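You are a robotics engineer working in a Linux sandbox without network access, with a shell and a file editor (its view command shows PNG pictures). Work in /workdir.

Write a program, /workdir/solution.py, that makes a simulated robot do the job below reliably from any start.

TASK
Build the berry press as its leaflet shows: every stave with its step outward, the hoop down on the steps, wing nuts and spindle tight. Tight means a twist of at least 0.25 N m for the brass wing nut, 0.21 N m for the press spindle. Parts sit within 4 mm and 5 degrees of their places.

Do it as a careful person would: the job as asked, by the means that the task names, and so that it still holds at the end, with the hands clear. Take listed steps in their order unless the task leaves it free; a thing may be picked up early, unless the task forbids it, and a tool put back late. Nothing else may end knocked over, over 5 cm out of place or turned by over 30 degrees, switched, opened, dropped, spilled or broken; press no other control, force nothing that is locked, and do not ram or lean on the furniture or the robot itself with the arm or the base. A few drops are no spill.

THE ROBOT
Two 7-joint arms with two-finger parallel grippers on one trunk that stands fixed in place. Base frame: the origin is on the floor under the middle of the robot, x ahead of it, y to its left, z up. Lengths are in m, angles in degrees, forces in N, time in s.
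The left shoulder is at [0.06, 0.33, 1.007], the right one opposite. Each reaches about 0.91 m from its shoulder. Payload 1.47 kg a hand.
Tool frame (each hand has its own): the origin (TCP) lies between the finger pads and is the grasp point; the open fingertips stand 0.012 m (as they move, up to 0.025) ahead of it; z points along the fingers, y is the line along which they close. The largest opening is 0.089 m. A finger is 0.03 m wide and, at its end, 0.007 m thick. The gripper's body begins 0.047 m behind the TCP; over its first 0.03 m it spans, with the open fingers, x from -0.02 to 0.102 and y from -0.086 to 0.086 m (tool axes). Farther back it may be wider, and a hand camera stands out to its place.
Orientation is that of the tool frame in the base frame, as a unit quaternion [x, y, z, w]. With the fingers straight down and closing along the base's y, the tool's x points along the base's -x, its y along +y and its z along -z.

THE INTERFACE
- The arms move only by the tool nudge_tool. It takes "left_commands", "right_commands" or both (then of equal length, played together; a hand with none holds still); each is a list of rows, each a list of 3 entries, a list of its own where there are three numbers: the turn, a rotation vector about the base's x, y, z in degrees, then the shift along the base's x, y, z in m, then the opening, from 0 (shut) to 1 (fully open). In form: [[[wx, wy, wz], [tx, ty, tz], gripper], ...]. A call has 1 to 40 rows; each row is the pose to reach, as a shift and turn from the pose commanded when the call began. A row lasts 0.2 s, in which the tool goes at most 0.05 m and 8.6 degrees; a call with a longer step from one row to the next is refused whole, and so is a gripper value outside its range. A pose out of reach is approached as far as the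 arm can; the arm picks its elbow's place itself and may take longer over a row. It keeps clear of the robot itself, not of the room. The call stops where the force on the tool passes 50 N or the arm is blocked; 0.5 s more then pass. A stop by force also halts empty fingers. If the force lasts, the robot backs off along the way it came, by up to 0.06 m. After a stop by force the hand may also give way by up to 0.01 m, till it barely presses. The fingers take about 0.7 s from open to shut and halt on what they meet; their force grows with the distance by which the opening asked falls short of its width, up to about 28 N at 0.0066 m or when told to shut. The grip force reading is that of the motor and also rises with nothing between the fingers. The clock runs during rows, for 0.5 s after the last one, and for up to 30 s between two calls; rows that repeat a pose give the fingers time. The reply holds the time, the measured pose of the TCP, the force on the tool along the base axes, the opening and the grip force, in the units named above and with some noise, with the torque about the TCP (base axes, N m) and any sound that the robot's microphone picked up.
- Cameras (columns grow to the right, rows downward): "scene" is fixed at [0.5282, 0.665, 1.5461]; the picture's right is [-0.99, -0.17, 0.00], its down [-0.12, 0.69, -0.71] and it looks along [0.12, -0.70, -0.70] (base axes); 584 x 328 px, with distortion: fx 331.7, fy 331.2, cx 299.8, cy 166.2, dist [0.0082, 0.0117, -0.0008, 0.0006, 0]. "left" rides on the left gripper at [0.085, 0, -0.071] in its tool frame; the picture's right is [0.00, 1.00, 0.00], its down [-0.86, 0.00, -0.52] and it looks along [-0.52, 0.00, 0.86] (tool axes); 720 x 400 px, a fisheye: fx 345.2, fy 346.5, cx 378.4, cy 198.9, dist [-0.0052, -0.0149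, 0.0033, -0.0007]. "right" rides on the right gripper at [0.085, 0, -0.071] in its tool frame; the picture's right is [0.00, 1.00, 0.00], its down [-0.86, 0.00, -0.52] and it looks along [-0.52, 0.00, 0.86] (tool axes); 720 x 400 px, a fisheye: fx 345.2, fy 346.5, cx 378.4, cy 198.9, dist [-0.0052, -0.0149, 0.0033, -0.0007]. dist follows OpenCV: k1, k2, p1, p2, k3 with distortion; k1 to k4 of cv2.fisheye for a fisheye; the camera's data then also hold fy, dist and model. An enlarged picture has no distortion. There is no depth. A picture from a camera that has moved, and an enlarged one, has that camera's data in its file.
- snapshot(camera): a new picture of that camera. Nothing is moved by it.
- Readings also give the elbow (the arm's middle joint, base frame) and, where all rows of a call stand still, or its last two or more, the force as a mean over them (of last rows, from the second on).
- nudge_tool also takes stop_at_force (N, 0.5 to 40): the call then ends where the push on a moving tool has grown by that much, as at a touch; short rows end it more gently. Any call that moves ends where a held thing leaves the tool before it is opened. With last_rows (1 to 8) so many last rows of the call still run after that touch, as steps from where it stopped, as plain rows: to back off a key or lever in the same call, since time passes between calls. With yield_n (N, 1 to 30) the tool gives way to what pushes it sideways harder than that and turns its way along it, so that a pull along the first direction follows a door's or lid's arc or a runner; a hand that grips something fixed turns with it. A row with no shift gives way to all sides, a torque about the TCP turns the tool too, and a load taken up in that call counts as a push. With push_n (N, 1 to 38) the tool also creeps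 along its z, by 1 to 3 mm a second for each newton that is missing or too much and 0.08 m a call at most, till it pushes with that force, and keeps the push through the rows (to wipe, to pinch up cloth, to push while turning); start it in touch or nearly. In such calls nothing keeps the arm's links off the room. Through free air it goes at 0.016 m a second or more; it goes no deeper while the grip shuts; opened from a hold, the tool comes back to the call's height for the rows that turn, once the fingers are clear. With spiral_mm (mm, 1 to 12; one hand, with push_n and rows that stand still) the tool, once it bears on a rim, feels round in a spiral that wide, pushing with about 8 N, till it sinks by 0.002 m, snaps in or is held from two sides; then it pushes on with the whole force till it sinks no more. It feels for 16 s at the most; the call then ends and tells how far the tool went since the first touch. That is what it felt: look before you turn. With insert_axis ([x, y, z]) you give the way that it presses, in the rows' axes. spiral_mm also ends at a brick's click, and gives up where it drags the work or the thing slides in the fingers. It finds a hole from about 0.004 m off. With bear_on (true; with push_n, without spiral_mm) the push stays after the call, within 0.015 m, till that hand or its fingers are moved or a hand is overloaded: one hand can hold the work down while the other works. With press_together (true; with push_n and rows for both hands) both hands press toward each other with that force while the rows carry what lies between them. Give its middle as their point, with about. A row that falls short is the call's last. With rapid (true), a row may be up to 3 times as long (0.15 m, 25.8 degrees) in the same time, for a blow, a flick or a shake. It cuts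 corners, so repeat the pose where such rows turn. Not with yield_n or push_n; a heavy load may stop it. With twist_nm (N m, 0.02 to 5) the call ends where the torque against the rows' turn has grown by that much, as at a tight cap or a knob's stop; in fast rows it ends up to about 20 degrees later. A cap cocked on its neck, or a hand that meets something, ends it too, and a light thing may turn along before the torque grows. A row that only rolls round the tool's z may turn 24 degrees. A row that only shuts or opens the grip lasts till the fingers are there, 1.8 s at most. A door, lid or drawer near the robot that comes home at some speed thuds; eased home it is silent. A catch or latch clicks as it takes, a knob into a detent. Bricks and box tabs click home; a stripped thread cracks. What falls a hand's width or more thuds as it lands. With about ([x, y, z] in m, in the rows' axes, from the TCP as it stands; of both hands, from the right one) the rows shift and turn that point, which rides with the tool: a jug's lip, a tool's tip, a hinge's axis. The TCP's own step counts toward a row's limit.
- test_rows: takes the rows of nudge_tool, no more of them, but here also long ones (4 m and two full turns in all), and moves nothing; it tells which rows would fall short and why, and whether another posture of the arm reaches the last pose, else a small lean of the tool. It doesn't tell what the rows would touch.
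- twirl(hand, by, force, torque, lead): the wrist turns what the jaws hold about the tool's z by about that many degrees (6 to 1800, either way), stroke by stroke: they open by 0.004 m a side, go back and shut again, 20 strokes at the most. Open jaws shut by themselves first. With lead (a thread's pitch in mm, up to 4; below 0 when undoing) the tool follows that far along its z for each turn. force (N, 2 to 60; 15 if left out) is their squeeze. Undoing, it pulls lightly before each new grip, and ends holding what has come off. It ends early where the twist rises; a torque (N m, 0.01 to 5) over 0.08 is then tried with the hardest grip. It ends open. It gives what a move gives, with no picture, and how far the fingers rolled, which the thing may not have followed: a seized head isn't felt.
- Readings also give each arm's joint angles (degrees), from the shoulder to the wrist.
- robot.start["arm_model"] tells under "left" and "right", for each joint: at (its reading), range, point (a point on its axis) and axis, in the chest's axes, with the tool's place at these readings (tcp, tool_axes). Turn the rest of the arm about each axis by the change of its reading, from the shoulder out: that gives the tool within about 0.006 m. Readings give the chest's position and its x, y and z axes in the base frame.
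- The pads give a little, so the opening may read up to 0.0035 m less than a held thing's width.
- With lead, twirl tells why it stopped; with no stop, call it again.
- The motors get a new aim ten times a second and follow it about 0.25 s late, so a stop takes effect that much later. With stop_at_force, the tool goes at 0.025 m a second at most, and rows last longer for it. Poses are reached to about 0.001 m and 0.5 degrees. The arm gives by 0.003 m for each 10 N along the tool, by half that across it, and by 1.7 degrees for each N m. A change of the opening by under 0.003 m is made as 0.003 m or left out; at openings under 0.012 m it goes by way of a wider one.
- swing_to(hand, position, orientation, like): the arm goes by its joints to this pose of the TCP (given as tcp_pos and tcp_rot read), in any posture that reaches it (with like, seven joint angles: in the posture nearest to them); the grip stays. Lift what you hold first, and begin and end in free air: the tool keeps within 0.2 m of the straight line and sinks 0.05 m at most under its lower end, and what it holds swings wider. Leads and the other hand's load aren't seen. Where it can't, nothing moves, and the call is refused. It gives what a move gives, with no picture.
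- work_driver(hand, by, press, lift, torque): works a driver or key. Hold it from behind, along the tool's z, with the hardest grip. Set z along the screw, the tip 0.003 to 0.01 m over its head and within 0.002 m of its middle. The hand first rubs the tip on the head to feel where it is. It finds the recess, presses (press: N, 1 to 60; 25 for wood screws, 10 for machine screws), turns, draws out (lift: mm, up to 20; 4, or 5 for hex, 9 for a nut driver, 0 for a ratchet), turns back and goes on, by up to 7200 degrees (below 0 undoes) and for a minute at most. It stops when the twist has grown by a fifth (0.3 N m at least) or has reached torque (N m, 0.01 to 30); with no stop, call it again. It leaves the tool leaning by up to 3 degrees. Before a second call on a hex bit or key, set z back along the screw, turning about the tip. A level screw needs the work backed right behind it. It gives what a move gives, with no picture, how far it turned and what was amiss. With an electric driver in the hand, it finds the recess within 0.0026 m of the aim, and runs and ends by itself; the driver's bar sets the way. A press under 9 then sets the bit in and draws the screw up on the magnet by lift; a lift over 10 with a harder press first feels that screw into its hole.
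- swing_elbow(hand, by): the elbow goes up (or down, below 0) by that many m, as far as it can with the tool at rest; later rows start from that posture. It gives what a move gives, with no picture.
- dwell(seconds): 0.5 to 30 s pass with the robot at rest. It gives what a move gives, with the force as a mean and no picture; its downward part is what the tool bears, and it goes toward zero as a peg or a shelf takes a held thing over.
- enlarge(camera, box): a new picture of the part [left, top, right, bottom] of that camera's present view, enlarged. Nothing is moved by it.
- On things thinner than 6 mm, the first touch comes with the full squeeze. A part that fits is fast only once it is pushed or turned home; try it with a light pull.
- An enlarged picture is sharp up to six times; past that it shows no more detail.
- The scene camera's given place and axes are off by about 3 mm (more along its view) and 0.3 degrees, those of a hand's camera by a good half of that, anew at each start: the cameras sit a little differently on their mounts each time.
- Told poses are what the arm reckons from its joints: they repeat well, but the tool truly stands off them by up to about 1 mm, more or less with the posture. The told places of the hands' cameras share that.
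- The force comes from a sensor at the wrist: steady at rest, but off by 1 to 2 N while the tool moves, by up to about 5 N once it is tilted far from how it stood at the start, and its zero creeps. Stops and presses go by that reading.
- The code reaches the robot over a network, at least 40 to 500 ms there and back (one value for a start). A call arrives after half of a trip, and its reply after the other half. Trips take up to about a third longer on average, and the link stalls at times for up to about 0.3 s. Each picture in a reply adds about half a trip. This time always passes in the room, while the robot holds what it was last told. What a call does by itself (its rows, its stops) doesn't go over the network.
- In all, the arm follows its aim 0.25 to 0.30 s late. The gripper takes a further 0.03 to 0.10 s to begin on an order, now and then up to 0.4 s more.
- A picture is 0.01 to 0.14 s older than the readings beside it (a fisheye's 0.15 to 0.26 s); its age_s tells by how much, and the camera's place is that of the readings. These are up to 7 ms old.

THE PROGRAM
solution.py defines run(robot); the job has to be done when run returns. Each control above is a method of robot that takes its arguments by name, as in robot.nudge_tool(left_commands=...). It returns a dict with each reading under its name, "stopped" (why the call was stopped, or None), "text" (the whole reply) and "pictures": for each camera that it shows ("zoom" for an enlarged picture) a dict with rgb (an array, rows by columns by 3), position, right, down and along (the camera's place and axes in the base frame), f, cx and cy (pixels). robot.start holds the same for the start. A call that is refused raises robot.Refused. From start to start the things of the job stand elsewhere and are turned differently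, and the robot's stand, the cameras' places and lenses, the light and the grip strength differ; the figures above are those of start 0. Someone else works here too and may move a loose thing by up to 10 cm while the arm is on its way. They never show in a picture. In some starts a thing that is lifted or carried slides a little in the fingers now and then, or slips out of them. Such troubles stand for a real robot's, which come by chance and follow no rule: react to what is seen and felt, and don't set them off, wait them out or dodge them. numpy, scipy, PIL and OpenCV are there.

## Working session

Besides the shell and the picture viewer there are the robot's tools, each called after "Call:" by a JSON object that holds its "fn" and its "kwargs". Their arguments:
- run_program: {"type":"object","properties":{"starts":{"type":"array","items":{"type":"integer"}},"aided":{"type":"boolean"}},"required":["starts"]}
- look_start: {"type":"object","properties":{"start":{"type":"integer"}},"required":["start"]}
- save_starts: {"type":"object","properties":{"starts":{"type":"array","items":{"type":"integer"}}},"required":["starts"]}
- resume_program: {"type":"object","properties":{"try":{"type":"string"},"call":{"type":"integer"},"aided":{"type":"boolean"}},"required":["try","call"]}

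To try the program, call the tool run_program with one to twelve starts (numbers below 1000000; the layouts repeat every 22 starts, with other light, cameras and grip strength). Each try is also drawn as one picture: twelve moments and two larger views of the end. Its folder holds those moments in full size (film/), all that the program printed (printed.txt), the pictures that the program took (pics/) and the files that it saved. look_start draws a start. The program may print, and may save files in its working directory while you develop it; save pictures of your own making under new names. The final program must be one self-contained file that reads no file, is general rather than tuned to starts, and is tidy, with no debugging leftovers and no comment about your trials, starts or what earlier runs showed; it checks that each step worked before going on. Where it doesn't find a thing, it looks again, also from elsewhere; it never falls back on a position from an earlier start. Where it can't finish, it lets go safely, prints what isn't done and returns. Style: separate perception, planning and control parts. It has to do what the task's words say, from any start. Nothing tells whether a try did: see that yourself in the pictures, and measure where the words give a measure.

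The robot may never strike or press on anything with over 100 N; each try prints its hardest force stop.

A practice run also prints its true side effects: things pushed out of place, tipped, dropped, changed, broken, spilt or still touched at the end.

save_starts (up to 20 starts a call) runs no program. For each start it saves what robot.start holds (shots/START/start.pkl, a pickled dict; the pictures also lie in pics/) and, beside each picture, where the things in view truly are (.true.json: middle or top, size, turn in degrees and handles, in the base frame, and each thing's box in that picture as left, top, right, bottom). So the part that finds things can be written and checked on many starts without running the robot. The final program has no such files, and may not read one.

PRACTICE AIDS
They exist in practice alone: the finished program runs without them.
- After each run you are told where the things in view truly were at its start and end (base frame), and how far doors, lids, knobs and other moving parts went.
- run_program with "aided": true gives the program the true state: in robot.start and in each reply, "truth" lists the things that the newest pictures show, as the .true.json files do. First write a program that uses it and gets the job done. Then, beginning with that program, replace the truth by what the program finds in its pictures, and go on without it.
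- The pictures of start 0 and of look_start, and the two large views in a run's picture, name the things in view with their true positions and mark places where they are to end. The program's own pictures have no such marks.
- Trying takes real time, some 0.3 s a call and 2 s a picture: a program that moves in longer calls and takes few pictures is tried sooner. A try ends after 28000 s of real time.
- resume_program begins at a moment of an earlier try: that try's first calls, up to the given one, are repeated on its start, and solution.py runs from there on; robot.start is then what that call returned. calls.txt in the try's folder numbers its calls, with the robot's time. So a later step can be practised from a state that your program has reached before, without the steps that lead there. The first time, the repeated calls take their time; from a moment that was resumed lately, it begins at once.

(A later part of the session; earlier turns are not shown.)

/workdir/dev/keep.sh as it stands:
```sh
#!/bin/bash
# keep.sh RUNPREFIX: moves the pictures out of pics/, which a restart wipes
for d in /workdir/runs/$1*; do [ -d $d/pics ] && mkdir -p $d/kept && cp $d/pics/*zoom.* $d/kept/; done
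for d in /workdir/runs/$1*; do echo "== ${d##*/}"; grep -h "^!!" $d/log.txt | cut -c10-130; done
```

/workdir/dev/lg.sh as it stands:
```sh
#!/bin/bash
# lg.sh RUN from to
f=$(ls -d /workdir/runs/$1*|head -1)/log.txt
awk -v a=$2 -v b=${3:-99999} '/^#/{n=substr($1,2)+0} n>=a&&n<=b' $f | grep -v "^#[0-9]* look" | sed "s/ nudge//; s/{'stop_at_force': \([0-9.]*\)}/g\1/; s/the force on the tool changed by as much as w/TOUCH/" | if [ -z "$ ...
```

Call:
{"fn": "run_program", "kwargs": {"starts": [198,220,242,191,187,188,190,206,193], "aided": true}}

```text
start 198: the program ran to its end; ended at 1205 s after 553 calls; force stops 0; side effects: none; picture: runs/033_start198/film.png
truly, at the start (base frame, m): berry press pan middle [0.757, -0.015, 0.825], turned -93.0 degrees; oak stave middle [0.563, 0.325, 0.8], turned 1.0 degrees; oak stave middle [0.563, 0.277, 0.8], turned 1.0 degrees; oak stave middle [0.564, 0.229, 0.8], turned 1.0 degrees; oak stave middle [0.619, 0.326, 0.8], turned 1.0 degrees; oak stave middle [0.619, 0.278, 0.8], turned 1.0 degrees; oak stave middle [0.62, 0.23, 0.8], turned 1.0 degrees; oak stave middle [0.536, -0.177, 0.8], turned -180.0 degrees; oak stave middle [0.536, -0.225, 0.8], turned -180.0 degrees; oak stave middle [0.536, -0.273, 0.8], turned -180.0 degrees; oak stave middle [0.592, -0.177, 0.8], turned -180.0 degrees; oak stave middle [0.592, -0.225, 0.8], turned -180.0 degrees; oak stave middle [0.592, -0.273, 0.8], turned -180.0 degrees; steel hoop middle [0.772, 0.246, 0.748], turned -24.0 degrees; round pressing plate middle [0.739, -0.238, 0.766], turned -9.0 degrees; oak cross beam middle [0.566, 0.034, 0.754], turned -73.0 degrees
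truly, at the end (base frame, m): berry press pan middle [0.593, -0.05, 0.825], turned -63.0 degrees; oak stave middle [0.67, -0.032, 0.808], turned -79.0 degrees; oak stave middle [0.556, 0.006, 0.808], turned 42.0 degrees; oak stave middle [0.624, 0.02, 0.808], turned -18.0 degrees; oak stave middle [0.536, -0.024, 0.808], turned 72.0 degrees; oak stave middle [0.588, 0.022, 0.808], turned 12.0 degrees; oak stave middle [0.654, 0.0, 0.808], turned -49.0 degrees; oak stave middle [0.667, -0.068, 0.808], turned -109.0 degrees; oak stave middle [0.616, -0.113, 0.808], turned -169.0 degrees; oak stave middle [0.55, -0.092, 0.808], turned 131.0 degrees; oak stave middle [0.534, -0.059, 0.808], turned 102.0 degrees; oak stave middle [0.648, -0.098, 0.808], turned -138.0 degrees; oak stave middle [0.58, -0.111, 0.808], turned 162.0 degrees; steel hoop middle [0.601, -0.045, 0.847], turned -64.0 degrees; round pressing plate middle [0.601, -0.046, 0.782], turned -11.0 degrees; oak cross beam middle [0.602, -0.045, 0.884], turned -63.0 degrees

start 220: the program ran to its end; ended at 1319 s after 557 calls; force stops 0; side effects: none; picture: runs/033_start220/film.png
truly, at the start (base frame, m): berry press pan middle [0.757, -0.015, 0.825], turned -93.0 degrees; oak stave middle [0.563, 0.325, 0.8], turned 1.0 degrees; oak stave middle [0.563, 0.277, 0.8], turned 1.0 degrees; oak stave middle [0.564, 0.229, 0.8], turned 1.0 degrees; oak stave middle [0.619, 0.326, 0.8], turned 1.0 degrees; oak stave middle [0.619, 0.278, 0.8], turned 1.0 degrees; oak stave middle [0.62, 0.23, 0.8], turned 1.0 degrees; oak stave middle [0.536, -0.177, 0.8], turned -180.0 degrees; oak stave middle [0.536, -0.225, 0.8], turned -180.0 degrees; oak stave middle [0.536, -0.273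, 0.8], turned -180.0 degrees; oak stave middle [0.592, -0.177, 0.8], turned -180.0 degrees; oak stave middle [0.592, -0.225, 0.8], turned -180.0 degrees; oak stave middle [0.592, -0.273, 0.8], turned -180.0 degrees; steel hoop middle [0.772, 0.246, 0.748], turned -24.0 degrees; round pressing plate middle [0.739, -0.238, 0.766], turned -9.0 degrees; oak cross beam middle [0.566, 0.034, 0.754], turned -73.0 degrees
truly, at the end (base frame, m): berry press pan middle [0.599, -0.05, 0.825], turned -56.0 degrees; oak stave middle [0.672, -0.023, 0.808], turned -72.0 degrees; oak stave middle [0.554, 0.0, 0.808], turned 49.0 degrees; oak stave middle [0.62, 0.023, 0.808], turned -11.0 degrees; oak stave middle [0.539, -0.032, 0.808], turned 79.0 degrees; oak stave middle [0.584, 0.021, 0.808], turned 19.0 degrees; oak stave middle [0.652, 0.007, 0.808], turned -41.0 degrees; oak stave middle [0.674, -0.058, 0.808], turned -101.0 degrees; oak stave middle [0.629, -0.111, 0.808], turned -161.0 degrees; oak stave middle [0.561, -0.097, 0.808], turned 139.0 degrees; oak stave middle [0.541, -0.067, 0.808], turned 109.0 degrees; oak stave middle [0.659, -0.09, 0.808], turned -131.0 degrees; oak stave middle [0.593, -0.113, 0.808], turned 169.0 degrees; steel hoop middle [0.605, -0.046, 0.847], turned -46.0 degrees; round pressing plate middle [0.607, -0.045, 0.782], turned -6.0 degrees; oak cross beam middle [0.606, -0.045, 0.884], turned -56.0 degrees

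start 242: the program ran to its end; ended at 1306 s after 553 calls; force stops 0; side effects: none; picture: runs/033_start242/film.png
truly, at the start (base frame, m): berry press pan middle [0.757, -0.015, 0.825], turned -93.0 degrees; oak stave middle [0.563, 0.325, 0.8], turned 1.0 degrees; oak stave middle [0.563, 0.277, 0.8], turned 1.0 degrees; oak stave middle [0.564, 0.229, 0.8], turned 1.0 degrees; oak stave middle [0.619, 0.326, 0.8], turned 1.0 degrees; oak stave middle [0.619, 0.278, 0.8], turned 1.0 degrees; oak stave middle [0.62, 0.23, 0.8], turned 1.0 degrees; oak stave middle [0.536, -0.177, 0.8], turned -180.0 degrees; oak stave middle [0.536, -0.225, 0.8], turned -180.0 degrees; oak stave middle [0.536, -0.273, 0.8], turned -180.0 degrees; oak stave middle [0.592, -0.177, 0.8], turned -180.0 degrees; oak stave middle [0.592, -0.225, 0.8], turned -180.0 degrees; oak stave middle [0.592, -0.273, 0.8], turned -180.0 degrees; steel hoop middle [0.772, 0.246, 0.748], turned -24.0 degrees; round pressing plate middle [0.739, -0.238, 0.766], turned -9.0 degrees; oak cross beam middle [0.566, 0.034, 0.754], turned -73.0 degrees
truly, at the end (base frame, m): berry press pan middle [0.594, -0.049, 0.825], turned -62.0 degrees; oak stave middle [0.67, -0.03, 0.808], turned -77.0 degrees; oak stave middle [0.555, 0.006, 0.808], turned 43.0 degrees; oak stave middle [0.623, 0.021, 0.808], turned -17.0 degrees; oak stave middle [0.536, -0.024, 0.808], turned 72.0 degrees; oak stave middle [0.587, 0.022, 0.808], turned 12.0 degrees; oak stave middle [0.653, 0.002, 0.808], turned -48.0 degrees; oak stave middle [0.668, -0.066, 0.808], turned -107.0 degrees; oak stave middle [0.617, -0.113, 0.808], turned -167.0 degrees; oak stave middle [0.551, -0.092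, 0.808], turned 132.0 degrees; oak stave middle [0.534, -0.06, 0.808], turned 102.0 degrees; oak stave middle [0.649, -0.096, 0.808], turned -138.0 degrees; oak stave middle [0.581, -0.111, 0.808], turned 163.0 degrees; steel hoop middle [0.602, -0.045, 0.847], turned -57.0 degrees; round pressing plate middle [0.601, -0.045, 0.782], turned 27.0 degrees; oak cross beam middle [0.602, -0.044, 0.884], turned -62.0 degrees

start 191: the program ran to its end; ended at 1580 s after 589 calls; force stops 0; side effects: none; picture: runs/033_start191/film.png
truly, at the start (base frame, m): berry press pan middle [0.73, 0.0, 0.825], turned -90.0 degrees; oak stave middle [0.562, 0.283, 0.8], turned 0.0 degrees; oak stave middle [0.562, 0.235, 0.8], turned 0.0 degrees; oak stave middle [0.562, 0.187, 0.8], turned 0.0 degrees; oak stave middle [0.618, 0.283, 0.8], turned 0.0 degrees; oak stave middle [0.618, 0.235, 0.8], turned 0.0 degrees; oak stave middle [0.618, 0.187, 0.8], turned 0.0 degrees; oak stave middle [0.562, -0.187, 0.8], turned -180.0 degrees; oak stave middle [0.562, -0.235, 0.8], turned -180.0 degrees; oak stave middle [0.562, -0.283, 0.8], turned -180.0 degrees; oak stave middle [0.618, -0.187, 0.8], turned -180.0 degrees; oak stave middle [0.618, -0.235, 0.8], turned -180.0 degrees; oak stave middle [0.618, -0.283, 0.8], turned -180.0 degrees; steel hoop middle [0.765, 0.245, 0.748], turned -90.0 degrees; round pressing plate middle [0.795, -0.225, 0.766], turned 137.0 degrees; oak cross beam middle [0.56, 0.0, 0.754], turned -90.0 degrees
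truly, at the end (base frame, m): berry press pan middle [0.599, -0.062, 0.825], turned -50.0 degrees; oak stave middle [0.669, -0.026, 0.808], turned -65.0 degrees; oak stave middle [0.549, -0.017, 0.808], turned 55.0 degrees; oak stave middle [0.612, 0.013, 0.808], turned -5.0 degrees; oak stave middle [0.537, -0.05, 0.808], turned 85.0 degrees; oak stave middle [0.577, 0.007, 0.808], turned 25.0 degrees; oak stave middle [0.646, 0.001, 0.808], turned -35.0 degrees; oak stave middle [0.676, -0.061, 0.808], turned -95.0 degrees; oak stave middle [0.636, -0.118, 0.808], turned -155.0 degrees; oak stave middle [0.567, -0.113, 0.808], turned 145.0 degrees; oak stave middle [0.544, -0.085, 0.808], turned 116.0 degrees; oak stave middle [0.664, -0.095, 0.808], turned -125.0 degrees; oak stave middle [0.601, -0.125, 0.808], turned 175.0 degrees; steel hoop middle [0.607, -0.057, 0.847], turned -114.0 degrees; round pressing plate middle [0.607, -0.055, 0.782], turned -155.0 degrees; oak cross beam middle [0.607, -0.056, 0.884], turned -50.0 degrees

start 187: the program ran to its end; ended at 1629 s after 681 calls; force stops 0; side effects: none; picture: runs/033_start187/film.png
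truly, at the start (base frame, m): berry press pan middle [0.751, 0.102, 0.825], turned -91.0 degrees; oak stave middle [0.561, 0.401, 0.8], turned -12.0 degrees; oak stave middle [0.551, 0.354, 0.8], turned -12.0 degrees; oak stave middle [0.541, 0.307, 0.8], turned -12.0 degrees; oak stave middle [0.616, 0.39, 0.8], turned -12.0 degrees; oak stave middle [0.606, 0.343, 0.8], turned -12.0 degrees; oak stave middle [0.596, 0.296, 0.8], turned -12.0 degrees; oak stave middle [0.549, -0.088, 0.8], turned 173.0 degrees; oak stave middle [0.543, -0.136, 0.8], turned 173.0 degrees; oak stave middle [0.537, -0.183, 0.8], turned 173.0 degrees; oak stave middle [0.604, -0.095, 0.8], turned 173.0 degrees; oak stave middle [0.598, -0.143, 0.8], turned 173.0 degrees; oak stave middle [0.592, -0.19, 0.8], turned 173.0 degrees; steel hoop middle [0.783, 0.356, 0.748], turned 61.0 degrees; round pressing plate middle [0.729, -0.157, 0.766], turned -7.0 degrees; oak cross beam middle [0.568, 0.085, 0.754], turned -85.0 degrees
truly, at the end (base frame, m): berry press pan middle [0.598, 0.046, 0.825], turned -65.0 degrees; oak stave middle [0.674, 0.062, 0.808], turned -80.0 degrees; oak stave middle [0.562, 0.104, 0.808], turned 39.0 degrees; oak stave middle [0.631, 0.115, 0.808], turned -20.0 degrees; oak stave middle [0.541, 0.075, 0.808], turned 70.0 degrees; oak stave middle [0.595, 0.118, 0.808], turned 10.0 degrees; oak stave middle [0.66, 0.094, 0.808], turned -50.0 degrees; oak stave middle [0.671, 0.026, 0.808], turned -110.0 degrees; oak stave middle [0.618, -0.018, 0.808], turned -170.0 degrees; oak stave middle [0.553, 0.006, 0.808], turned 130.0 degrees; oak stave middle [0.538, 0.039, 0.808], turned 100.0 degrees; oak stave middle [0.651, -0.003, 0.808], turned -140.0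 degrees; oak stave middle [0.582, -0.015, 0.808], turned 160.0 degrees; steel hoop middle [0.607, 0.05, 0.847], turned 47.0 degrees; round pressing plate middle [0.607, 0.05, 0.782], turned 81.0 degrees; oak cross beam middle [0.607, 0.05, 0.884], turned -66.0 degrees

start 188: the program ran to its end; ended at 1287 s after 547 calls; force stops 0; side effects: none; picture: runs/033_start188/film.png
truly, at the start (base frame, m): berry press pan middle [0.754, 0.064, 0.825], turned -91.0 degrees; oak stave middle [0.556, 0.331, 0.8], turned 0.0 degrees; oak stave middle [0.556, 0.283, 0.8], turned 0.0 degrees; oak stave middle [0.557, 0.235, 0.8], turned 0.0 degrees; oak stave middle [0.612, 0.331, 0.8], turned 0.0 degrees; oak stave middle [0.612, 0.283, 0.8], turned 0.0 degrees; oak stave middle [0.613, 0.235, 0.8], turned 0.0 degrees; oak stave middle [0.548, -0.124, 0.8], turned -174.0 degrees; oak stave middle [0.553, -0.172, 0.8], turned -174.0 degrees; oak stave middle [0.558, -0.219, 0.8], turned -174.0 degrees; oak stave middle [0.604, -0.118, 0.8], turned -174.0 degrees; oak stave middle [0.609, -0.166, 0.8], turned -174.0 degrees; oak stave middle [0.614, -0.214, 0.8], turned -174.0 degrees; steel hoop middle [0.782, 0.32, 0.748], turned -97.0 degrees; round pressing plate middle [0.787, -0.192, 0.766], turned -39.0 degrees; oak cross beam middle [0.566, 0.067, 0.754], turned -96.0 degrees
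truly, at the end (base frame, m): berry press pan middle [0.598, 0.041, 0.825], turned -59.0 degrees; oak stave middle [0.673, 0.065, 0.808], turned -74.0 degrees; oak stave middle [0.556, 0.095, 0.808], turned 46.0 degrees; oak stave middle [0.623, 0.113, 0.808], turned -14.0 degrees; oak stave middle [0.539, 0.063, 0.808], turned 76.0 degrees; oak stave middle [0.587, 0.113, 0.808], turned 16.0 degrees; oak stave middle [0.654, 0.096, 0.808], turned -44.0 degrees; oak stave middle [0.673, 0.029, 0.808], turned -105.0 degrees; oak stave middle [0.625, -0.02, 0.808], turned -164.0 degrees; oak stave middle [0.558, -0.003, 0.808], turned 136.0 degrees; oak stave middle [0.539, 0.028, 0.808], turned 106.0 degrees; oak stave middle [0.656, -0.002, 0.808], turned -134.0 degrees; oak stave middle [0.589, -0.021, 0.808], turned 166.0 degrees; steel hoop middle [0.605, 0.047, 0.847], turned -156.0 degrees; round pressing plate middle [0.607, 0.047, 0.782], turned 106.0 degrees; oak cross beam middle [0.607, 0.046, 0.884], turned -59.0 degrees

start 190: the program ran to its end; ended at 1362 s after 547 calls; force stops 0; side effects: none; picture: runs/033_start190/film.png
truly, at the start (base frame, m): berry press pan middle [0.73, 0.0, 0.825], turned -90.0 degrees; oak stave middle [0.571, 0.338, 0.8], turned 0.0 degrees; oak stave middle [0.571, 0.29, 0.8], turned 0.0 degrees; oak stave middle [0.57, 0.242, 0.8], turned 0.0 degrees; oak stave middle [0.627, 0.337, 0.8], turned 0.0 degrees; oak stave middle [0.627, 0.289, 0.8], turned 0.0 degrees; oak stave middle [0.626, 0.242, 0.8], turned 0.0 degrees; oak stave middle [0.586, -0.185, 0.8], turned -172.0 degrees; oak stave middle [0.593, -0.232, 0.8], turned -172.0 degrees; oak stave middle [0.599, -0.28,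 0.8], turned -172.0 degrees; oak stave middle [0.642, -0.177, 0.8], turned -172.0 degrees; oak stave middle [0.648, -0.225, 0.8], turned -172.0 degrees; oak stave middle [0.655, -0.272, 0.8], turned -172.0 degrees; steel hoop middle [0.787, 0.247, 0.748], turned -154.0 degrees; round pressing plate middle [0.838, -0.252, 0.766], turned 175.0 degrees; oak cross beam middle [0.567, 0.03, 0.754], turned -86.0 degrees
truly, at the end (base frame, m): berry press pan middle [0.593, 0.004, 0.825], turned -59.0 degrees; oak stave middle [0.667, 0.028, 0.808], turned -74.0 degrees; oak stave middle [0.534, 0.025, 0.808], turned 76.0 degrees; oak stave middle [0.617, 0.076, 0.808], turned -14.0 degrees; oak stave middle [0.55, 0.057, 0.808], turned 46.0 degrees; oak stave middle [0.581, 0.075, 0.808], turned 16.0 degrees; oak stave middle [0.649, 0.059, 0.808], turned -44.0 degrees; oak stave middle [0.668, -0.008, 0.808], turned -104.0 degrees; oak stave middle [0.62, -0.057, 0.808], turned -164.0 degrees; oak stave middle [0.553, -0.041, 0.808], turned 136.0 degrees; oak stave middle [0.534, -0.01, 0.808], turned 107.0 degrees; oak stave middle [0.651, -0.039, 0.808], turned -134.0 degrees; oak stave middle [0.584, -0.058, 0.808], turned 166.0 degrees; steel hoop middle [0.601, 0.01, 0.847], turned 157.0 degrees; round pressing plate middle [0.602, 0.009, 0.782], turned 176.0 degrees; oak cross beam middle [0.601, 0.009, 0.884], turned -59.0 degrees

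start 206: the program ran to its end; ended at 1247 s after 556 calls; force stops 0; side effects: none; picture: runs/033_start206/film.png
truly, at the start (base frame, m): berry press pan middle [0.737, 0.1, 0.825], turned -97.0 degrees; oak stave middle [0.55, 0.377, 0.8], turned 5.0 degrees; oak stave middle [0.554, 0.329, 0.8], turned 5.0 degrees; oak stave middle [0.558, 0.281, 0.8], turned 5.0 degrees; oak stave middle [0.606, 0.382, 0.8], turned 5.0 degrees; oak stave middle [0.61, 0.334, 0.8], turned 5.0 degrees; oak stave middle [0.614, 0.286, 0.8], turned 5.0 degrees; oak stave middle [0.545, -0.077, 0.8], turned 178.0 degrees; oak stave middle [0.543, -0.125, 0.8], turned 178.0 degrees; oak stave middle [0.541, -0.173, 0.8], turned 178.0 degrees; oak stave middle [0.6, -0.079, 0.8], turned 178.0 degrees; oak stave middle [0.599, -0.127, 0.8], turned 178.0 degrees; oak stave middle [0.597, -0.175, 0.8], turned 178.0 degrees; steel hoop middle [0.754, 0.349, 0.748], turned 166.0 degrees; round pressing plate middle [0.721, -0.141, 0.766], turned 20.0 degrees; oak cross beam middle [0.557, 0.091, 0.754], turned -79.0 degrees
truly, at the end (base frame, m): berry press pan middle [0.595, 0.054, 0.825], turned -58.0 degrees; oak stave middle [0.535, 0.075, 0.808], turned 77.0 degrees; oak stave middle [0.582, 0.125, 0.808], turned 17.0 degrees; oak stave middle [0.65, 0.11, 0.808], turned -43.0 degrees; oak stave middle [0.669, 0.079, 0.808], turned -73.0 degrees; oak stave middle [0.552, 0.106, 0.808], turned 47.0 degrees; oak stave middle [0.618, 0.127, 0.808], turned -13.0 degrees; oak stave middle [0.67, 0.043, 0.808], turned -103.0 degrees; oak stave middle [0.623, -0.007, 0.808], turned -163.0 degrees; oak stave middle [0.555, 0.008, 0.808], turned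 137.0 degrees; oak stave middle [0.536, 0.039, 0.808], turned 107.0 degrees; oak stave middle [0.654, 0.011, 0.808], turned -133.0 degrees; oak stave middle [0.587, -0.009, 0.808], turned 167.0 degrees; steel hoop middle [0.603, 0.059, 0.847], turned 168.0 degrees; round pressing plate middle [0.603, 0.059, 0.782], turned 76.0 degrees; oak cross beam middle [0.603, 0.059, 0.884], turned -58.0 degrees

start 193: the program ran to its end; ended at 1382 s after 555 calls; force stops 0; side effects: none; picture: runs/033_start193/film.png
truly, at the start (base frame, m): berry press pan middle [0.744, 0.105, 0.825], turned -99.0 degrees; oak stave middle [0.598, 0.405, 0.8], turned -2.0 degrees; oak stave middle [0.597, 0.357, 0.8], turned -2.0 degrees; oak stave middle [0.595, 0.309, 0.8], turned -2.0 degrees; oak stave middle [0.654, 0.404, 0.8], turned -2.0 degrees; oak stave middle [0.653, 0.356, 0.8], turned -2.0 degrees; oak stave middle [0.651, 0.308, 0.8], turned -2.0 degrees; oak stave middle [0.543, -0.082, 0.8], turned -179.0 degrees; oak stave middle [0.544, -0.13, 0.8], turned -179.0 degrees; oak stave middle [0.545, -0.178, 0.8], turned -179.0 degrees; oak stave middle [0.599, -0.08, 0.8], turned -179.0 degrees; oak stave middle [0.6, -0.128, 0.8], turned -179.0 degrees; oak stave middle [0.601, -0.176, 0.8], turned -179.0 degrees; steel hoop middle [0.892, 0.354, 0.748], turned 97.0 degrees; round pressing plate middle [0.773, -0.124, 0.766], turned 98.0 degrees; oak cross beam middle [0.576, 0.116, 0.754], turned -87.0 degrees
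truly, at the end (base frame, m): berry press pan middle [0.592, 0.057, 0.825], turned -60.0 degrees; oak stave middle [0.533, 0.079, 0.808], turned 75.0 degrees; oak stave middle [0.582, 0.128, 0.808], turned 15.0 degrees; oak stave middle [0.649, 0.111, 0.808], turned -44.0 degrees; oak stave middle [0.667, 0.08, 0.808], turned -75.0 degrees; oak stave middle [0.551, 0.11, 0.808], turned 46.0 degrees; oak stave middle [0.618, 0.129, 0.808], turned -15.0 degrees; oak stave middle [0.667, 0.044, 0.808], turned -105.0 degrees; oak stave middle [0.619, -0.005, 0.808], turned -164.0 degrees; oak stave middle [0.551, 0.012, 0.808], turned 135.0 degrees; oak stave middle [0.534, 0.043, 0.808], turned 106.0 degrees; oak stave middle [0.65, 0.013, 0.808], turned -134.0 degrees; oak stave middle [0.583, -0.005, 0.808], turned 165.0 degrees; steel hoop middle [0.6, 0.062, 0.847], turned 6.0 degrees; round pressing plate middle [0.6, 0.062, 0.782], turned 45.0 degrees; oak cross beam middle [0.6, 0.062, 0.884], turned -60.0 degrees
```

```bash
cd /workdir && dev/keep.sh 033
```

```text
== 033_start187
288 Setback: the plate slipped out of the fingers.
362 Setback: the fingers did not get round the wing nut.
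390 Setback: wing nut 1 did not go in.
416 Setback: the wing nut slipped out of the fingers.
514 Setback: the fingers did not get round the wing nut.
680 The berry press is built.
== 033_start188
546 The berry press is built.
== 033_start190
546 The berry press is built.
== 033_start191
281 Setback: the fingers did not get round the plate.
443 Setback: the wing nut slipped out of the fingers.
459 Setback: the wing nut slipped out of the fingers.
587 The berry press is built.
== 033_start193
286 Setback: the fingers did not get round the plate.
554 The berry press is built.
== 033_start198
411 Setback: the fingers did not get round the wing nut.
417 Setback: the wing nut needs another grasp.
421 Setback: the wing nut needs another grasp.
551 The berry press is built.
== 033_start206
483 Setback: the spindle needs another grasp.
555 The berry press is built.
== 033_start220
417 Setback: the wing nut slipped out of the fingers.
556 The berry press is built.
== 033_start242
340 Setback: the fingers did not get round the wing nut.
423 Setback: the wing nut slipped out of the fingers.
551 The berry press is built.
```

```bash
cd /workdir && f(){ echo "--- $1"; dev/lg.sh 033_start$1 $2 $3 | grep -v "^#.* [lr] [0-9]*  (.*w88\|register\|align\|SAVE" | sed 's/ j7 [-0-9]*//; s/wing nut/nut/' | cut -c1-125; }; f 220 411 421; f 242 418 428; f 198 405 409; f 191 438 447;  f 191 455 463; f 242 334 338; f 187 356 360; f 191 275 279;  f 193 280 284
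```

```text
--- 220
#411 t978 r 2  (578.9 -426.0 764.9 y70.3 t0.4) F 0.3 0.6 -0.2 w44.4  
#412 t980 r 6  (578.9 -425.4 804.1 y70.3 t0.4) F -0.1 0.7 -1.2 w44.4  
#413 t987 r 34  (669.2 -153.5 953.1 y46.5 t89.8) F -0.8 1.4 -0.9 w44.4  
    held nut (667.8 -138.9 934.9 y-16.9 t0.2) moved -0.6 -0.4 -1.9 rot -0.0 0.3 -0.4 score 0.81 0.85 0.77 
#416 t991 r 2  (668.2 -153.8 953.0 y73.1 t89.8) F -0.9 1.5 -0.8 w44.4  
#417 t994 r 12 g5 (668.8 -153.3 917.4 y26.0 t89.7) F -1.1 1.1 0.2 w18.0  the held thing left the tool; the commanded p
!! PRINT 417 Setback: the nut slipped out of the fingers.
--- 242
#418 t987 r 6  (578.4 -429.6 805.1 y70.2 t0.7) F 0.3 0.7 -1.0 w44.8  
#419 t994 r 33  (658.4 -159.8 956.1 y71.7 t89.8) F 0.6 -0.1 -0.7 w44.8  TANGLED 140 -81 -110 66 19 84 76 
    held nut (654.3 -145.1 935.3 y-3.1 t0.2) moved 0.0 0.3 -0.3 rot -0.1 -0.1 -0.0 score 0.78 0.92 0.64 
#422 t998 r 2  (658.4 -160.0 956.2 y79.8 t89.8) F 0.4 0.0 -0.6 w44.8  TANGLED 140 -81 -110 66 18 84 76 
#423 t1001 r 12 g5 (659.2 -161.6 918.3 y75.1 t89.6) F 0.6 -0.3 0.3 w18.9  TANGLED 142 -85 -111 63 17 85 73 the held thing lef
!! PRINT 423 Setback: the nut slipped out of the fingers.
#424 t1005 r 14 g15 (659.3 -162.0 969.1 y90.1 t89.6) F 0.6 0.2 -0.5 w88.8  TANGLED 140 -81 -109 65 18 85 77 
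--- 198
    refit nut (584.5 -410.9 749.9 y-19.5 t90.0) moved -0.1 -0.6 0.0 rot 0.0 -0.0 0.9 score 0.87 0.79 0.90 
#406 t867 r 2  (579.4 -426.2 824.6 y70.6 t0.2) F 0.4 0.1 0.0 w60.0  
#407 t870 r 14 g7 (579.3 -425.8 764.0 y70.6 t0.1) F 0.3 0.1 0.2 w60.0  
#408 t872 r 2  (579.7 -426.3 765.1 y70.8 t0.5) F 0.3 0.0 2.7 w4.0  
#409 t874 r 2  (578.9 -425.8 765.4 y70.7 t0.1) F -1.9 0.9 4.6 w8.4  
--- 191
#438 t1171 r 29  (681.8 -155.0 952.3 y35.8 t89.9) F 0.5 0.6 1.3 w44.5  
    held nut (679.0 -143.5 935.0 y-5.7 t1.6) moved -0.6 -2.6 -1.7 rot -1.5 -0.7 4.1 score 0.73 0.74 0.73 
#441 t1177 r 2  (680.3 -153.5 952.1 y94.8 t88.3) F 0.6 0.6 1.1 w44.5  
#442 t1180 r 12 g5 (680.8 -153.4 926.0 y96.3 t88.2) F 0.9 0.2 1.8 w27.0  TOUCH
#443 t1198 r 3 {'push_n': 8, 'spiral_mm': 4} (684.3 -150.8 926.2 y85.6 t87.8) F -1.5 2.8 10.6 w0.0  
   TEXT the right tool went since the first touch: [0.0036, 0.0027, 0.0] | heard: thud
!! PRINT 443 Setback: the nut slipped out of the fingers.
--- 191
#455 t1244 r 12  (686.1 -139.8 965.0 y19.7 t0.2) F -0.1 0.6 -0.6 w44.5  
    held nut (680.8 -141.7 934.5 y-89.8 t0.2) moved -0.1 -0.1 -0.1 rot 0.0 0.0 -0.0 score 0.94 0.94 0.00 
#458 t1248 r 2  (685.4 -139.2 965.4 y19.7 t0.2) F 0.0 0.3 -0.6 w44.5  
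#459 t1252 r 12 g5 (685.9 -138.7 927.3 y19.6 t0.3) F 0.0 1.2 0.7 w18.6  the held thing left the tool; the commanded p
!! PRINT 459 Setback: the nut slipped out of the fingers.
    seated nut (680.2 -141.2 899.5 y39.4 t0.2) moved -1.1 -0.0 8.7 rot -0.2 -0.2 89.0 score 0.80 0.82 0.79 
    TRACK nut * (680.0 -141.3 899.6 y38.9 t0.3) moved -0.2 -0.1 0.1 like 0.75 
--- 242
    refit nut (907.6 -337.6 740.0 y57.2 t0.0) moved 1.4 -0.6 0.7 rot 0.0 0.0 0.3 score 0.97  
#335 t778 r 2  (902.8 -336.0 830.1 y-13.4 t37.1) F 0.1 0.8 -0.1 w60.5  
#336 t781 r 14 g7 (903.0 -336.8 770.4 y-13.5 t37.1) F 0.3 0.6 0.4 w60.5  
#337 t783 r 2  (902.8 -336.7 770.0 y-13.2 t37.0) F -0.1 0.6 0.1 w20.0  
#338 t784 r 2  (902.9 -336.6 770.1 y-13.2 t37.1) F 0.0 0.6 0.1 w25.1  
--- 187
    refit nut (584.9 -345.9 740.0 y100.4 t0.0) moved -0.1 0.5 0.5 rot 0.0 0.0 0.1 score 0.97  
#357 t820 r 2  (584.5 -343.9 828.1 y-79.5 t7.4) F -0.3 -0.2 0.0 w33.9  
#358 t823 r 14 g7 (584.4 -343.3 769.0 y-79.5 t7.4) F -0.3 0.0 -0.1 w33.9  
#359 t824 r 2  (584.2 -343.3 768.9 y-79.5 t7.4) F -0.1 0.1 0.3 w0.0  
#360 t826 r 2  (584.2 -343.3 768.9 y-79.5 t7.4) F -0.2 -0.2 0.3 w3.9  
--- 191
    refit plate (795.6 -225.3 740.6 y-0.1 t0.1) moved 0.4 -1.1 -0.3 rot 0.0 -0.0 0.3 score 0.82  TRUTH d 0.6 -0.3 0.5 dyaw 0.
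#276 t715 r 2  (793.9 -225.1 863.1 y-0.1 t7.6) F -0.1 0.2 -0.1 w38.0  
#277 t719 r 14 g7 (793.6 -224.8 802.7 y-0.1 t7.5) F 0.0 0.3 0.0 w38.0  
#278 t721 r 2  (793.7 -224.9 802.8 y-0.1 t7.6) F 0.0 0.3 -0.1 w0.0  
#279 t723 r 2  (793.7 -224.8 802.9 y-0.1 t7.6) F 0.1 0.3 -0.1 w4.2  
--- 193
    refit plate (772.8 -124.8 740.2 y-3.6 t0.1) moved -0.6 0.0 0.6 rot -0.0 0.0 0.2 score 0.91  TRUTH d -0.1 -0.7 0.0 dyaw 0.
#281 t692 r 2  (771.3 -125.9 862.3 y26.2 t7.3) F 0.0 0.3 0.7 w38.1  
#282 t696 r 14 g7 (771.3 -125.3 802.5 y26.2 t7.3) F 0.0 0.0 0.8 w38.1  
#283 t697 r 2  (771.3 -125.4 802.5 y26.2 t7.3) F 0.0 0.1 0.7 w0.0  
#284 t698 r 2  (771.3 -125.4 802.5 y26.2 t7.3) F -0.1 0.2 0.8 w4.1  
```

```bash
cd /workdir
cat src/10_geometry.py src/40_arm.py; tail -12 runs/033_start188/calls.txt | cut -c1-220
```

```text
"""Builds the berry press as its leaflet shows.

The file has five parts: geometry and the shapes of the kit, perception, planning, control, and the job itself.
Lengths are in metres and angles in degrees; a pose is a 4 x 4 matrix.
"""
import collections
import contextlib
import copy
import functools
import itertools

import cv2
import numpy as np
from scipy.spatial import ConvexHull
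from scipy.spatial.transform import Rotation

# ======================================================================================================================
# Geometry
# ======================================================================================================================

X, Y, Z = np.eye(3)
MM = 0.001
TABLE = 0.74
norm = np.linalg.norm


def unit(vector):
    return vector / (norm(vector, axis=-1, keepdims=True) + 1e-12)


def turn(vector):
    """Pose that turns about the origin by a rotation vector."""
    pose = np.eye(4)
    pose[:3, :3] = cv2.Rodrigues(np.radians(np.asarray(vector, float)))[0]
    return pose


def shift(vector):
    pose = np.eye(4)
    pose[:3, 3] = vector
    return pose


def frame(origin, y_axis, z_axis):
    """Pose with the given z axis, and its y axis as near to the given one as can be."""
    z_axis = unit(np.asarray(z_axis, float))
    x_axis = unit(np.cross(y_axis, z_axis))
    pose = shift(origin)
    pose[:3, :3] = np.column_stack([x_axis, np.cross(z_axis, x_axis), z_axis])
    return pose


def inverse(pose):
    back = np.eye(4)
    back[:3, :3] = pose[:3, :3].T
    back[:3, 3] = -pose[:3, 3] @ pose[:3, :3]
    return back


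def apply(pose, points):
    return np.asarray(points, float) @ pose[:3, :3].T + pose[:3, 3]


def rotation_between(start, end):
    """Rotation vector, in base axes, that takes one pose's orientation to another's."""
    return Rotation.from_matrix(end[:3, :3] @ start[:3, :3].T).as_rotvec(degrees=True)


def displaced(pose, rotation, offset):
    """The pose turned about its own origin and shifted, both in base axes."""
    moved = turn(rotation) @ pose
    moved[:3, 3] = pose[:3, 3] + offset
    return moved


def interpolate(start, end, step, angle=7.5):
    """Poses from just after `start` up to `end`, no farther apart than the given step and angle."""
    rotation, offset = rotation_between(start, end), end[:3, 3] - start[:3, 3]
    count = int(max(norm(offset) / step, norm(rotation) / angle)) + 1
    return [displaced(start, rotation * k / count, offset * k / count) for k in range(1, count + 1)]


def apart(first, second):
    return norm(first[:3, 3] - second[:3, 3])


def lifted(pose, height):
    return shift(Z * height) @ pose


def bearing(angle):
    return np.array([np.cos(np.radians(angle)), np.sin(np.radians(angle)), 0.0])


def heading(vector):
    return np.degrees(np.arctan2(vector[1], vector[0]))


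def angle_between(first, second):
    return np.degrees(np.arccos(np.clip(unit(first) @ unit(second), -1, 1)))


def wrapped(angle, period=360):
    return (angle + period / 2) % period - period / 2


def ramp(value, zero, one):
    return np.clip((value - zero) / (one - zero), 0, 1)


def is_upright(pose):
    return abs(pose[2, 2]) > 0.9995


def levelled(pose):
    """The pose with its z axis set upright."""
    return frame(pose[:3, 3], pose[:3, 1], Z)


def circle(radius, z=0.0, sides=32, phase=0.0):
    angles = np.radians(phase + np.arange(sides) * 360 / sides)
    return np.column_stack([radius * np.cos(angles), radius * np.sin(angles), np.full(sides, z)])


def lathe(*profile):
    """Corners of a round body about the z axis, from (radius, z) pairs."""
    return np.vstack([circle(radius, z) for radius, z in profile])


def cylinder(radius, low, high):
    return lathe((radius, low), (radius, high))


def box(xs, ys, zs):
    return np.array(list(itertools.product(xs, ys, zs)), float)


def wall(inner, outer, low, high, sides, phase=0.0):
    """The convex pieces of a ring about the z axis."""
    rings = [circle(radius, z, sides, phase) for radius in (inner, outer) for z in (low, high)]
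    return [np.vstack([ring[[k - 1, k]] for ring in rings]) for k in range(sides)]


def disc(radius):
    return cv2.getStructuringElement(cv2.MORPH_ELLIPSE, (2 * radius + 1,) * 2)


def in_line(centres, radii, points, eye):
    """For each of some balls, which of the points lie on a line of sight that goes through it."""
    toward = centres - eye
    return (toward ** 2).sum(1)[:, None] - (toward @ unit(points - eye).T) ** 2 < radii[:, None] ** 2


class Solid:
    """A convex body: its face planes, its edges with the normals on either side, and its surface triangles."""

    def __init__(self, corners):
        hull = ConvexHull(corners)
        self.corners = corners[hull.vertices]
        self.centre = self.corners.mean(0)
        self.radius = norm(self.corners - self.centre, axis=1).max()
        self.planes = hull.equations[np.unique(hull.equations.round(6), axis=0, return_index=True)[1]]
        self.triangles = corners[hull.simplices]
        self.edges = []
        normals = hull.equations[:, :3]
        for face, neighbours in enumerate(hull.neighbors):
            for corner, other in enumerate(neighbours):
                if face < other and normals[face] @ normals[other] < 0.9999:
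                    start, end = corners[np.delete(hull.simplices[face], corner)]
                    self.edges.append((start, end, normals[face], normals[other]))

    def distance(self, points):
        return (points @ self.planes[:, :3].T + self.planes[:, 3]).max(1)

    def hides(self, points, eye, margin):
        """Whether the body, grown by the margin, lies between each point and the eye."""
        at_point = points @ self.planes[:, :3].T + self.planes[:, 3] - margin
        slope = self.planes[:, :3] @ eye + self.planes[:, 3] - margin - at_point
        crossing = -at_point / np.where(slope == 0, 1e-12, slope)
        enter = np.where(slope < 0, crossing, 0).max(1)
        leave = np.where(slope >= 0, crossing, 1).min(1)
        return np.maximum(enter, 0) < np.minimum(leave, 1)


class Shape:
    """A rigid part: convex bodies plus marks, which are closed outlines on a face. Sizes are given in millimetres.

    `points` are spaced along its edges for matching with pictures, `skin` over its surface for keeping clear of it.
    Bodies listed as `plain` take up room but show no edge worth matching.
    """

    def __init__(self, bodies, marks=(), plain=(), spacing=3.0, pores=2.0):
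        self.pieces = bodies, marks, plain
        self.solids = [Solid(np.asarray(corners, float) * MM) for corners in [*bodies, *plain]]
        samples = []
        for solid in self.solids[:len(bodies)]:
            own = np.vstack([self._sample(*edge, spacing * MM) for edge in solid.edges])
            for other in self.solids:
                if other is not solid:
                    own = own[other.distance(own[:, :3]) > 1e-5]
            samples.append(own)
        for outline, facing in marks:
            samples += [self._sample(start * MM, end * MM, facing, -facing * 0, spacing * MM)
                        for start, end in zip(outline, np.roll(outline, -1, 0))]
        self.points, self.tangents, self.normals, self.other_normals = np.split(np.vstack(samples), 4, axis=1)
        self.sharp = (self.normals * self.other_normals).sum(1) < 0.8
        self.corners = np.vstack([solid.corners for solid in self.solids])
        self.centres = np.array([solid.centre for solid in self.solids])
        self.radii = np.array([solid.radius for solid in self.solids])
        self.middle = (self.corners.min(0) + self.corners.max(0)) / 2
        self.radius = norm(self.corners - self.middle, axis=1).max()
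        self.skin = self._cover(pores * MM)

    @staticmethod
    def _sample(start, end, normal, other_normal, spacing):
        count = max(1, int(round(norm(end - start) / spacing)))
        points = start + (np.arange(count)[:, None] + 0.5) / count * (end - start)
        return np.hstack([points, np.tile([*unit(end - start), *normal, *other_normal], (count, 1))])

    def _cover(self, spacing):
        points = [self.corners]
        for a, b, c in np.vstack([solid.triangles for solid in self.solids]):
            steps = np.linspace(0, 1, int(max(norm(b - a), norm(c - a)) / spacing) + 2)
            u, v = (grid.reshape(-1, 1) for grid in np.meshgrid(steps, steps))
            points.append((a + u * (b - a) + v * (c - a))[(u + v)[:, 0] < 1.001])
        points = np.vstack(points)
        return points[np.unique(np.round(points / spacing) @ [1, 1e3, 1e6], return_index=True)[1]]

    def joined(self, other, offset):
        """This shape with another one fixed to it at an offset."""
        bodies, marks, plain = self.pieces
        more_bodies, more_marks, _ = other.pieces
        return Shape([*bodies, *(body + offset / MM for body in more_bodies)],
                     [*marks, *((outline + offset / MM, facing) for outline, facing in more_marks)], plain)

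    def distance(self, points):
        return np.min([solid.distance(points) for solid in self.solids], axis=0)

    def contains(self, points):
        """Whether any of the points lies inside."""
        near = (points ** 2).sum(1) - 2 * self.centres @ points.T < (self.radii ** 2 - (self.centres ** 2).sum(1))[:, None]
        return any((solid.distance(points[within]) < 0).any() for solid, within in zip(self.solids, near))

    def outline(self, eye):
        """Which edge points make a contour or a crease for an eye in the part's frame."""
        sight = eye - self.points
        first, second = (self.normals * sight).sum(1) > 0, (self.other_normals * sight).sum(1) > 0
        seen = np.flatnonzero((first != second) | (self.sharp & first))
        return seen[~self.hides(self.points[seen], eye, -0.05 * MM)]

    def hides(self, points, eye, margin):
        hidden = np.zeros(len(points), bool)
        behind = in_line(self.centres, self.radii + 2 * abs(margin), points, eye)
        for k in np.flatnonzero(behind.any(1)):
            near = behind[k] & ~hidden
            if near.any() and self.solids[k].distance(eye[None])[0] > margin:
                hidden[near] = self.solids[k].hides(points[near], eye, margin)
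        return hidden


# ======================================================================================================================
# Planning
# ======================================================================================================================

def turns(axis, angles):
    """Rotation matrices about one axis."""
    return Rotation.from_rotvec(np.outer(angles, axis), degrees=True).as_matrix()


def tool_pose(position, yaw=0.0, tilt=0.0):
    """Fingers down and the camera toward the given bearing; a tilt swings the fingers that way, too."""
    return shift(position) @ turn(Z * yaw) @ turn(-Y * tilt) @ turn(X * 180)


class Posture:
    def __init__(self, joints, strain, elbow, wrist):
        self.joints, self.strain, self.elbow, self.wrist = joints, strain, elbow, wrist


class Arm:
    """The kinematics of one arm."""

    UPPER = np.array([0.0525, 0, 0.293])
    FORE = np.array([-0.0775, 0, 0.3425])
    HAND = np.array([-0.076, 0, 0.2468])
    ROLLS = np.arange(-168.0, 169, 4)
    UNROLL = turns(Z, -ROLLS - 180)
    STRAIGHT = 22.9
    LEAST_BEND = 17

    def __init__(self, side, chest):
        self.sign = 1 if side == "left" else -1
        self.shoulder = np.asarray(chest) + [0.06, 0.33 * self.sign, 0]

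    def pose(self, joints):
        """The tool pose at the given joint angles."""
        first, second, third, elbow, twist, nod, roll = (turn(Y * angle if k % 2 else -Z * self.sign * angle) for k, angle in enumerate(joints))
        wrist = shift(self.shoulder) @ first @ second @ third @ shift(self.UPPER) @ elbow @ shift(self.FORE)
        return wrist @ twist @ nod @ shift(self.HAND) @ roll @ turn(Z * 180)

    def posture(self, pose, roll=None):
        """The easiest elbow-up posture for a tool pose, if need be with the last joint near `roll`; None if out of reach."""
        hands = pose[:3, :3] @ self.UNROLL
        reach = pose[:3, 3] - hands @ self.HAND - self.shoulder
        length, toward = norm(reach, axis=1), unit(reach)
        upper, fore = norm(self.UPPER), norm(self.FORE)
        bend = np.degrees(np.arccos(np.clip((length ** 2 - upper ** 2 - fore ** 2) / (2 * upper * fore), -1, 1)))
        if bend.max() < self.LEAST_BEND:
            return None
        unbend = turns(Y, -bend - self.STRAIGHT)
        sine, _, cosine = unit(unbend @ self.UPPER + self.FORE).T
        hinge = hands[:, :, 1]
        along = (hinge * toward).sum(1)
        across = unit(hinge - along[:, None] * toward)
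        share = -cosine * along / (np.abs(sine) * np.sqrt(1 - along ** 2) + 1e-9)
        possible = (np.abs(share) < 1) & (bend > self.LEAST_BEND) & (bend < 145)
        if roll is not None:
            possible &= np.abs(-self.sign * self.ROLLS - roll) < 70
        best = None
        for branch in (-1, 1):
            swivel = share[:, None] * across + branch * np.sqrt(np.abs(1 - share ** 2))[:, None] * np.cross(toward, across)
            forearm = cosine[:, None] * toward + np.abs(sine)[:, None] * swivel
            under = (toward - cosine[:, None] * forearm) / sine[:, None]
            elbow_axis = np.cross(forearm, under)
            twist = np.degrees(np.arctan2(-(hinge * under).sum(1), (hinge * elbow_axis).sum(1)))
            nod = np.degrees(np.arctan2(-(hands[:, :, 0] * forearm).sum(1), (hands[:, :, 2] * forearm).sum(1)))
            lean = np.degrees(np.arccos(np.clip((elbow_axis * unit(np.cross(Z, toward))).sum(1), -1, 1)))
            strain = ((lean / 50) ** 2 + (twist / 90) ** 2 + (self.ROLLS / 150) ** 4 + (20 / (bend + 1e-6)) ** 3
                      + (twist / 45) ** 2 * np.exp(-(nod / 20) ** 2) + 3 * ramp(nod, 25, 0))
            strain[~possible | (lean > 75) | (np.abs(twist) > 140) | (nod < -85) | (nod > 160)] = np.inf
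            k = strain.argmin()
            if strain[k] < (best.strain if best else np.inf):
                upper_arm = np.column_stack([under[k], elbow_axis[k], forearm[k]]) @ unbend[k]
                joints = np.array([*self._shoulder_angles(upper_arm), bend[k] + self.STRAIGHT, twist[k], nod[k], self.ROLLS[k]])
                joints[::2] *= -self.sign
                best = Posture(joints, strain[k], self.shoulder + upper_arm @ self.UPPER, self.shoulder + reach[k])
        return best

    def inward(self, pose):
        return unit((self.shoulder + 0.4 * X - pose[:3, 3]) * [1, 1, 0])

    def reaches(self, pose):
        return bool(self.posture(pose) or self.posture(shift(self.inward(pose) * 4 * MM) @ pose))

    def within_reach(self, pose):
        """The pose, drawn in toward the shoulder as far as it takes to reach it."""
        return next(filter(self.posture, (shift(self.inward(pose) * pull) @ pose for pull in np.arange(0, 0.3, 0.004))), pose)

    def leaned_into_reach(self, pose, depth, most=20):
        """The pose, leaned toward the shoulder about a point `depth` under it as far as it takes to reach it."""
        pivot, axis = shift(pose[:3, 3] - Z * depth), np.cross(Z, unit((self.shoulder - pose[:3, 3]) * [1, 1, 0]))
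        return next(filter(self.posture, (pivot @ turn(axis * lean) @ inverse(pivot) @ pose for lean in np.arange(0, most, 0.7))), pose)

    @staticmethod
    def _shoulder_angles(upper_arm):
        first, third = heading(upper_arm[:, 2]), heading(upper_arm[2] * [-1, 1, 0])
        second = angle_between(upper_arm[:, 2], Z)
        if abs(first) + abs(third) > 180:
            return wrapped(first + 180), -second, wrapped(third + 180)
        return first, second, third


def easiest(arms, poses):
    """The arm, and the one of the tool poses, at which there is the least strain."""
    def strain(choice):
        postures = [choice[0].posture(lifted(choice[1], height)) for height in (0, 0.05)]
        return sum(posture.strain if posture else 100 for posture in postures)

    return min(itertools.product(arms, poses), key=strain)


536 1270.7 s nudge_tool
537 1271.7 s nudge_tool
538 1272.7 s nudge_tool
539 1273.9 s nudge_tool
540 1274.9 s nudge_tool
541 1275.8 s nudge_tool
542 1276.8 s nudge_tool
543 1278.3 s nudge_tool
544 1280.2 s nudge_tool
545 1280.5 s enlarge
546 1280.9 s enlarge
547 1286.6 s nudge_tool
```

```bash
cd /workdir && ls && ls src dev && grep -n "RESUME" -r src && cat build.sh && wc -l src/*.py
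```

```text
build.sh
dev
log.txt
mont.py
pics
runs
shots
solution.py
src
start0
tmp
dev:
allfind.py
base0.py
cases.py
det.py
dry.py
dv.py
ed.py
keep.sh
kit_parametric.py
lg.sh
meas.py
nutgrips.py
only_drag.py
only_survey.py
ov.py
plan.py
state.py
stats.py
sum.py
t1.py
t2.py
t3.py
t4.py
t_survey.py
trace.py

src:
10_geometry.py
20_kit.py
30_perception.py
32_search.py
40_arm.py
42_planner.py
50_control.py
60_job.py
src/50_control.py:21:        self.lens = robot.start["pictures"].get(side) or dict(rgb=np.zeros((400, 720)), f=345.2, cx=378.4, cy=198.9)  # RESUME
#!/bin/bash
# usage: build.sh [extra files appended]
cd /workdir; cat src/[1-9]*.py "$@" > solution.py; python -c "import ast;ast.parse(open('/workdir/solution.py').read())"; wc -l solution.py
   260 src/10_geometry.py
   186 src/20_kit.py
   338 src/30_perception.py
   311 src/32_search.py
   111 src/40_arm.py
   366 src/42_planner.py
   211 src/50_control.py
   527 src/60_job.py
  2310 total
```

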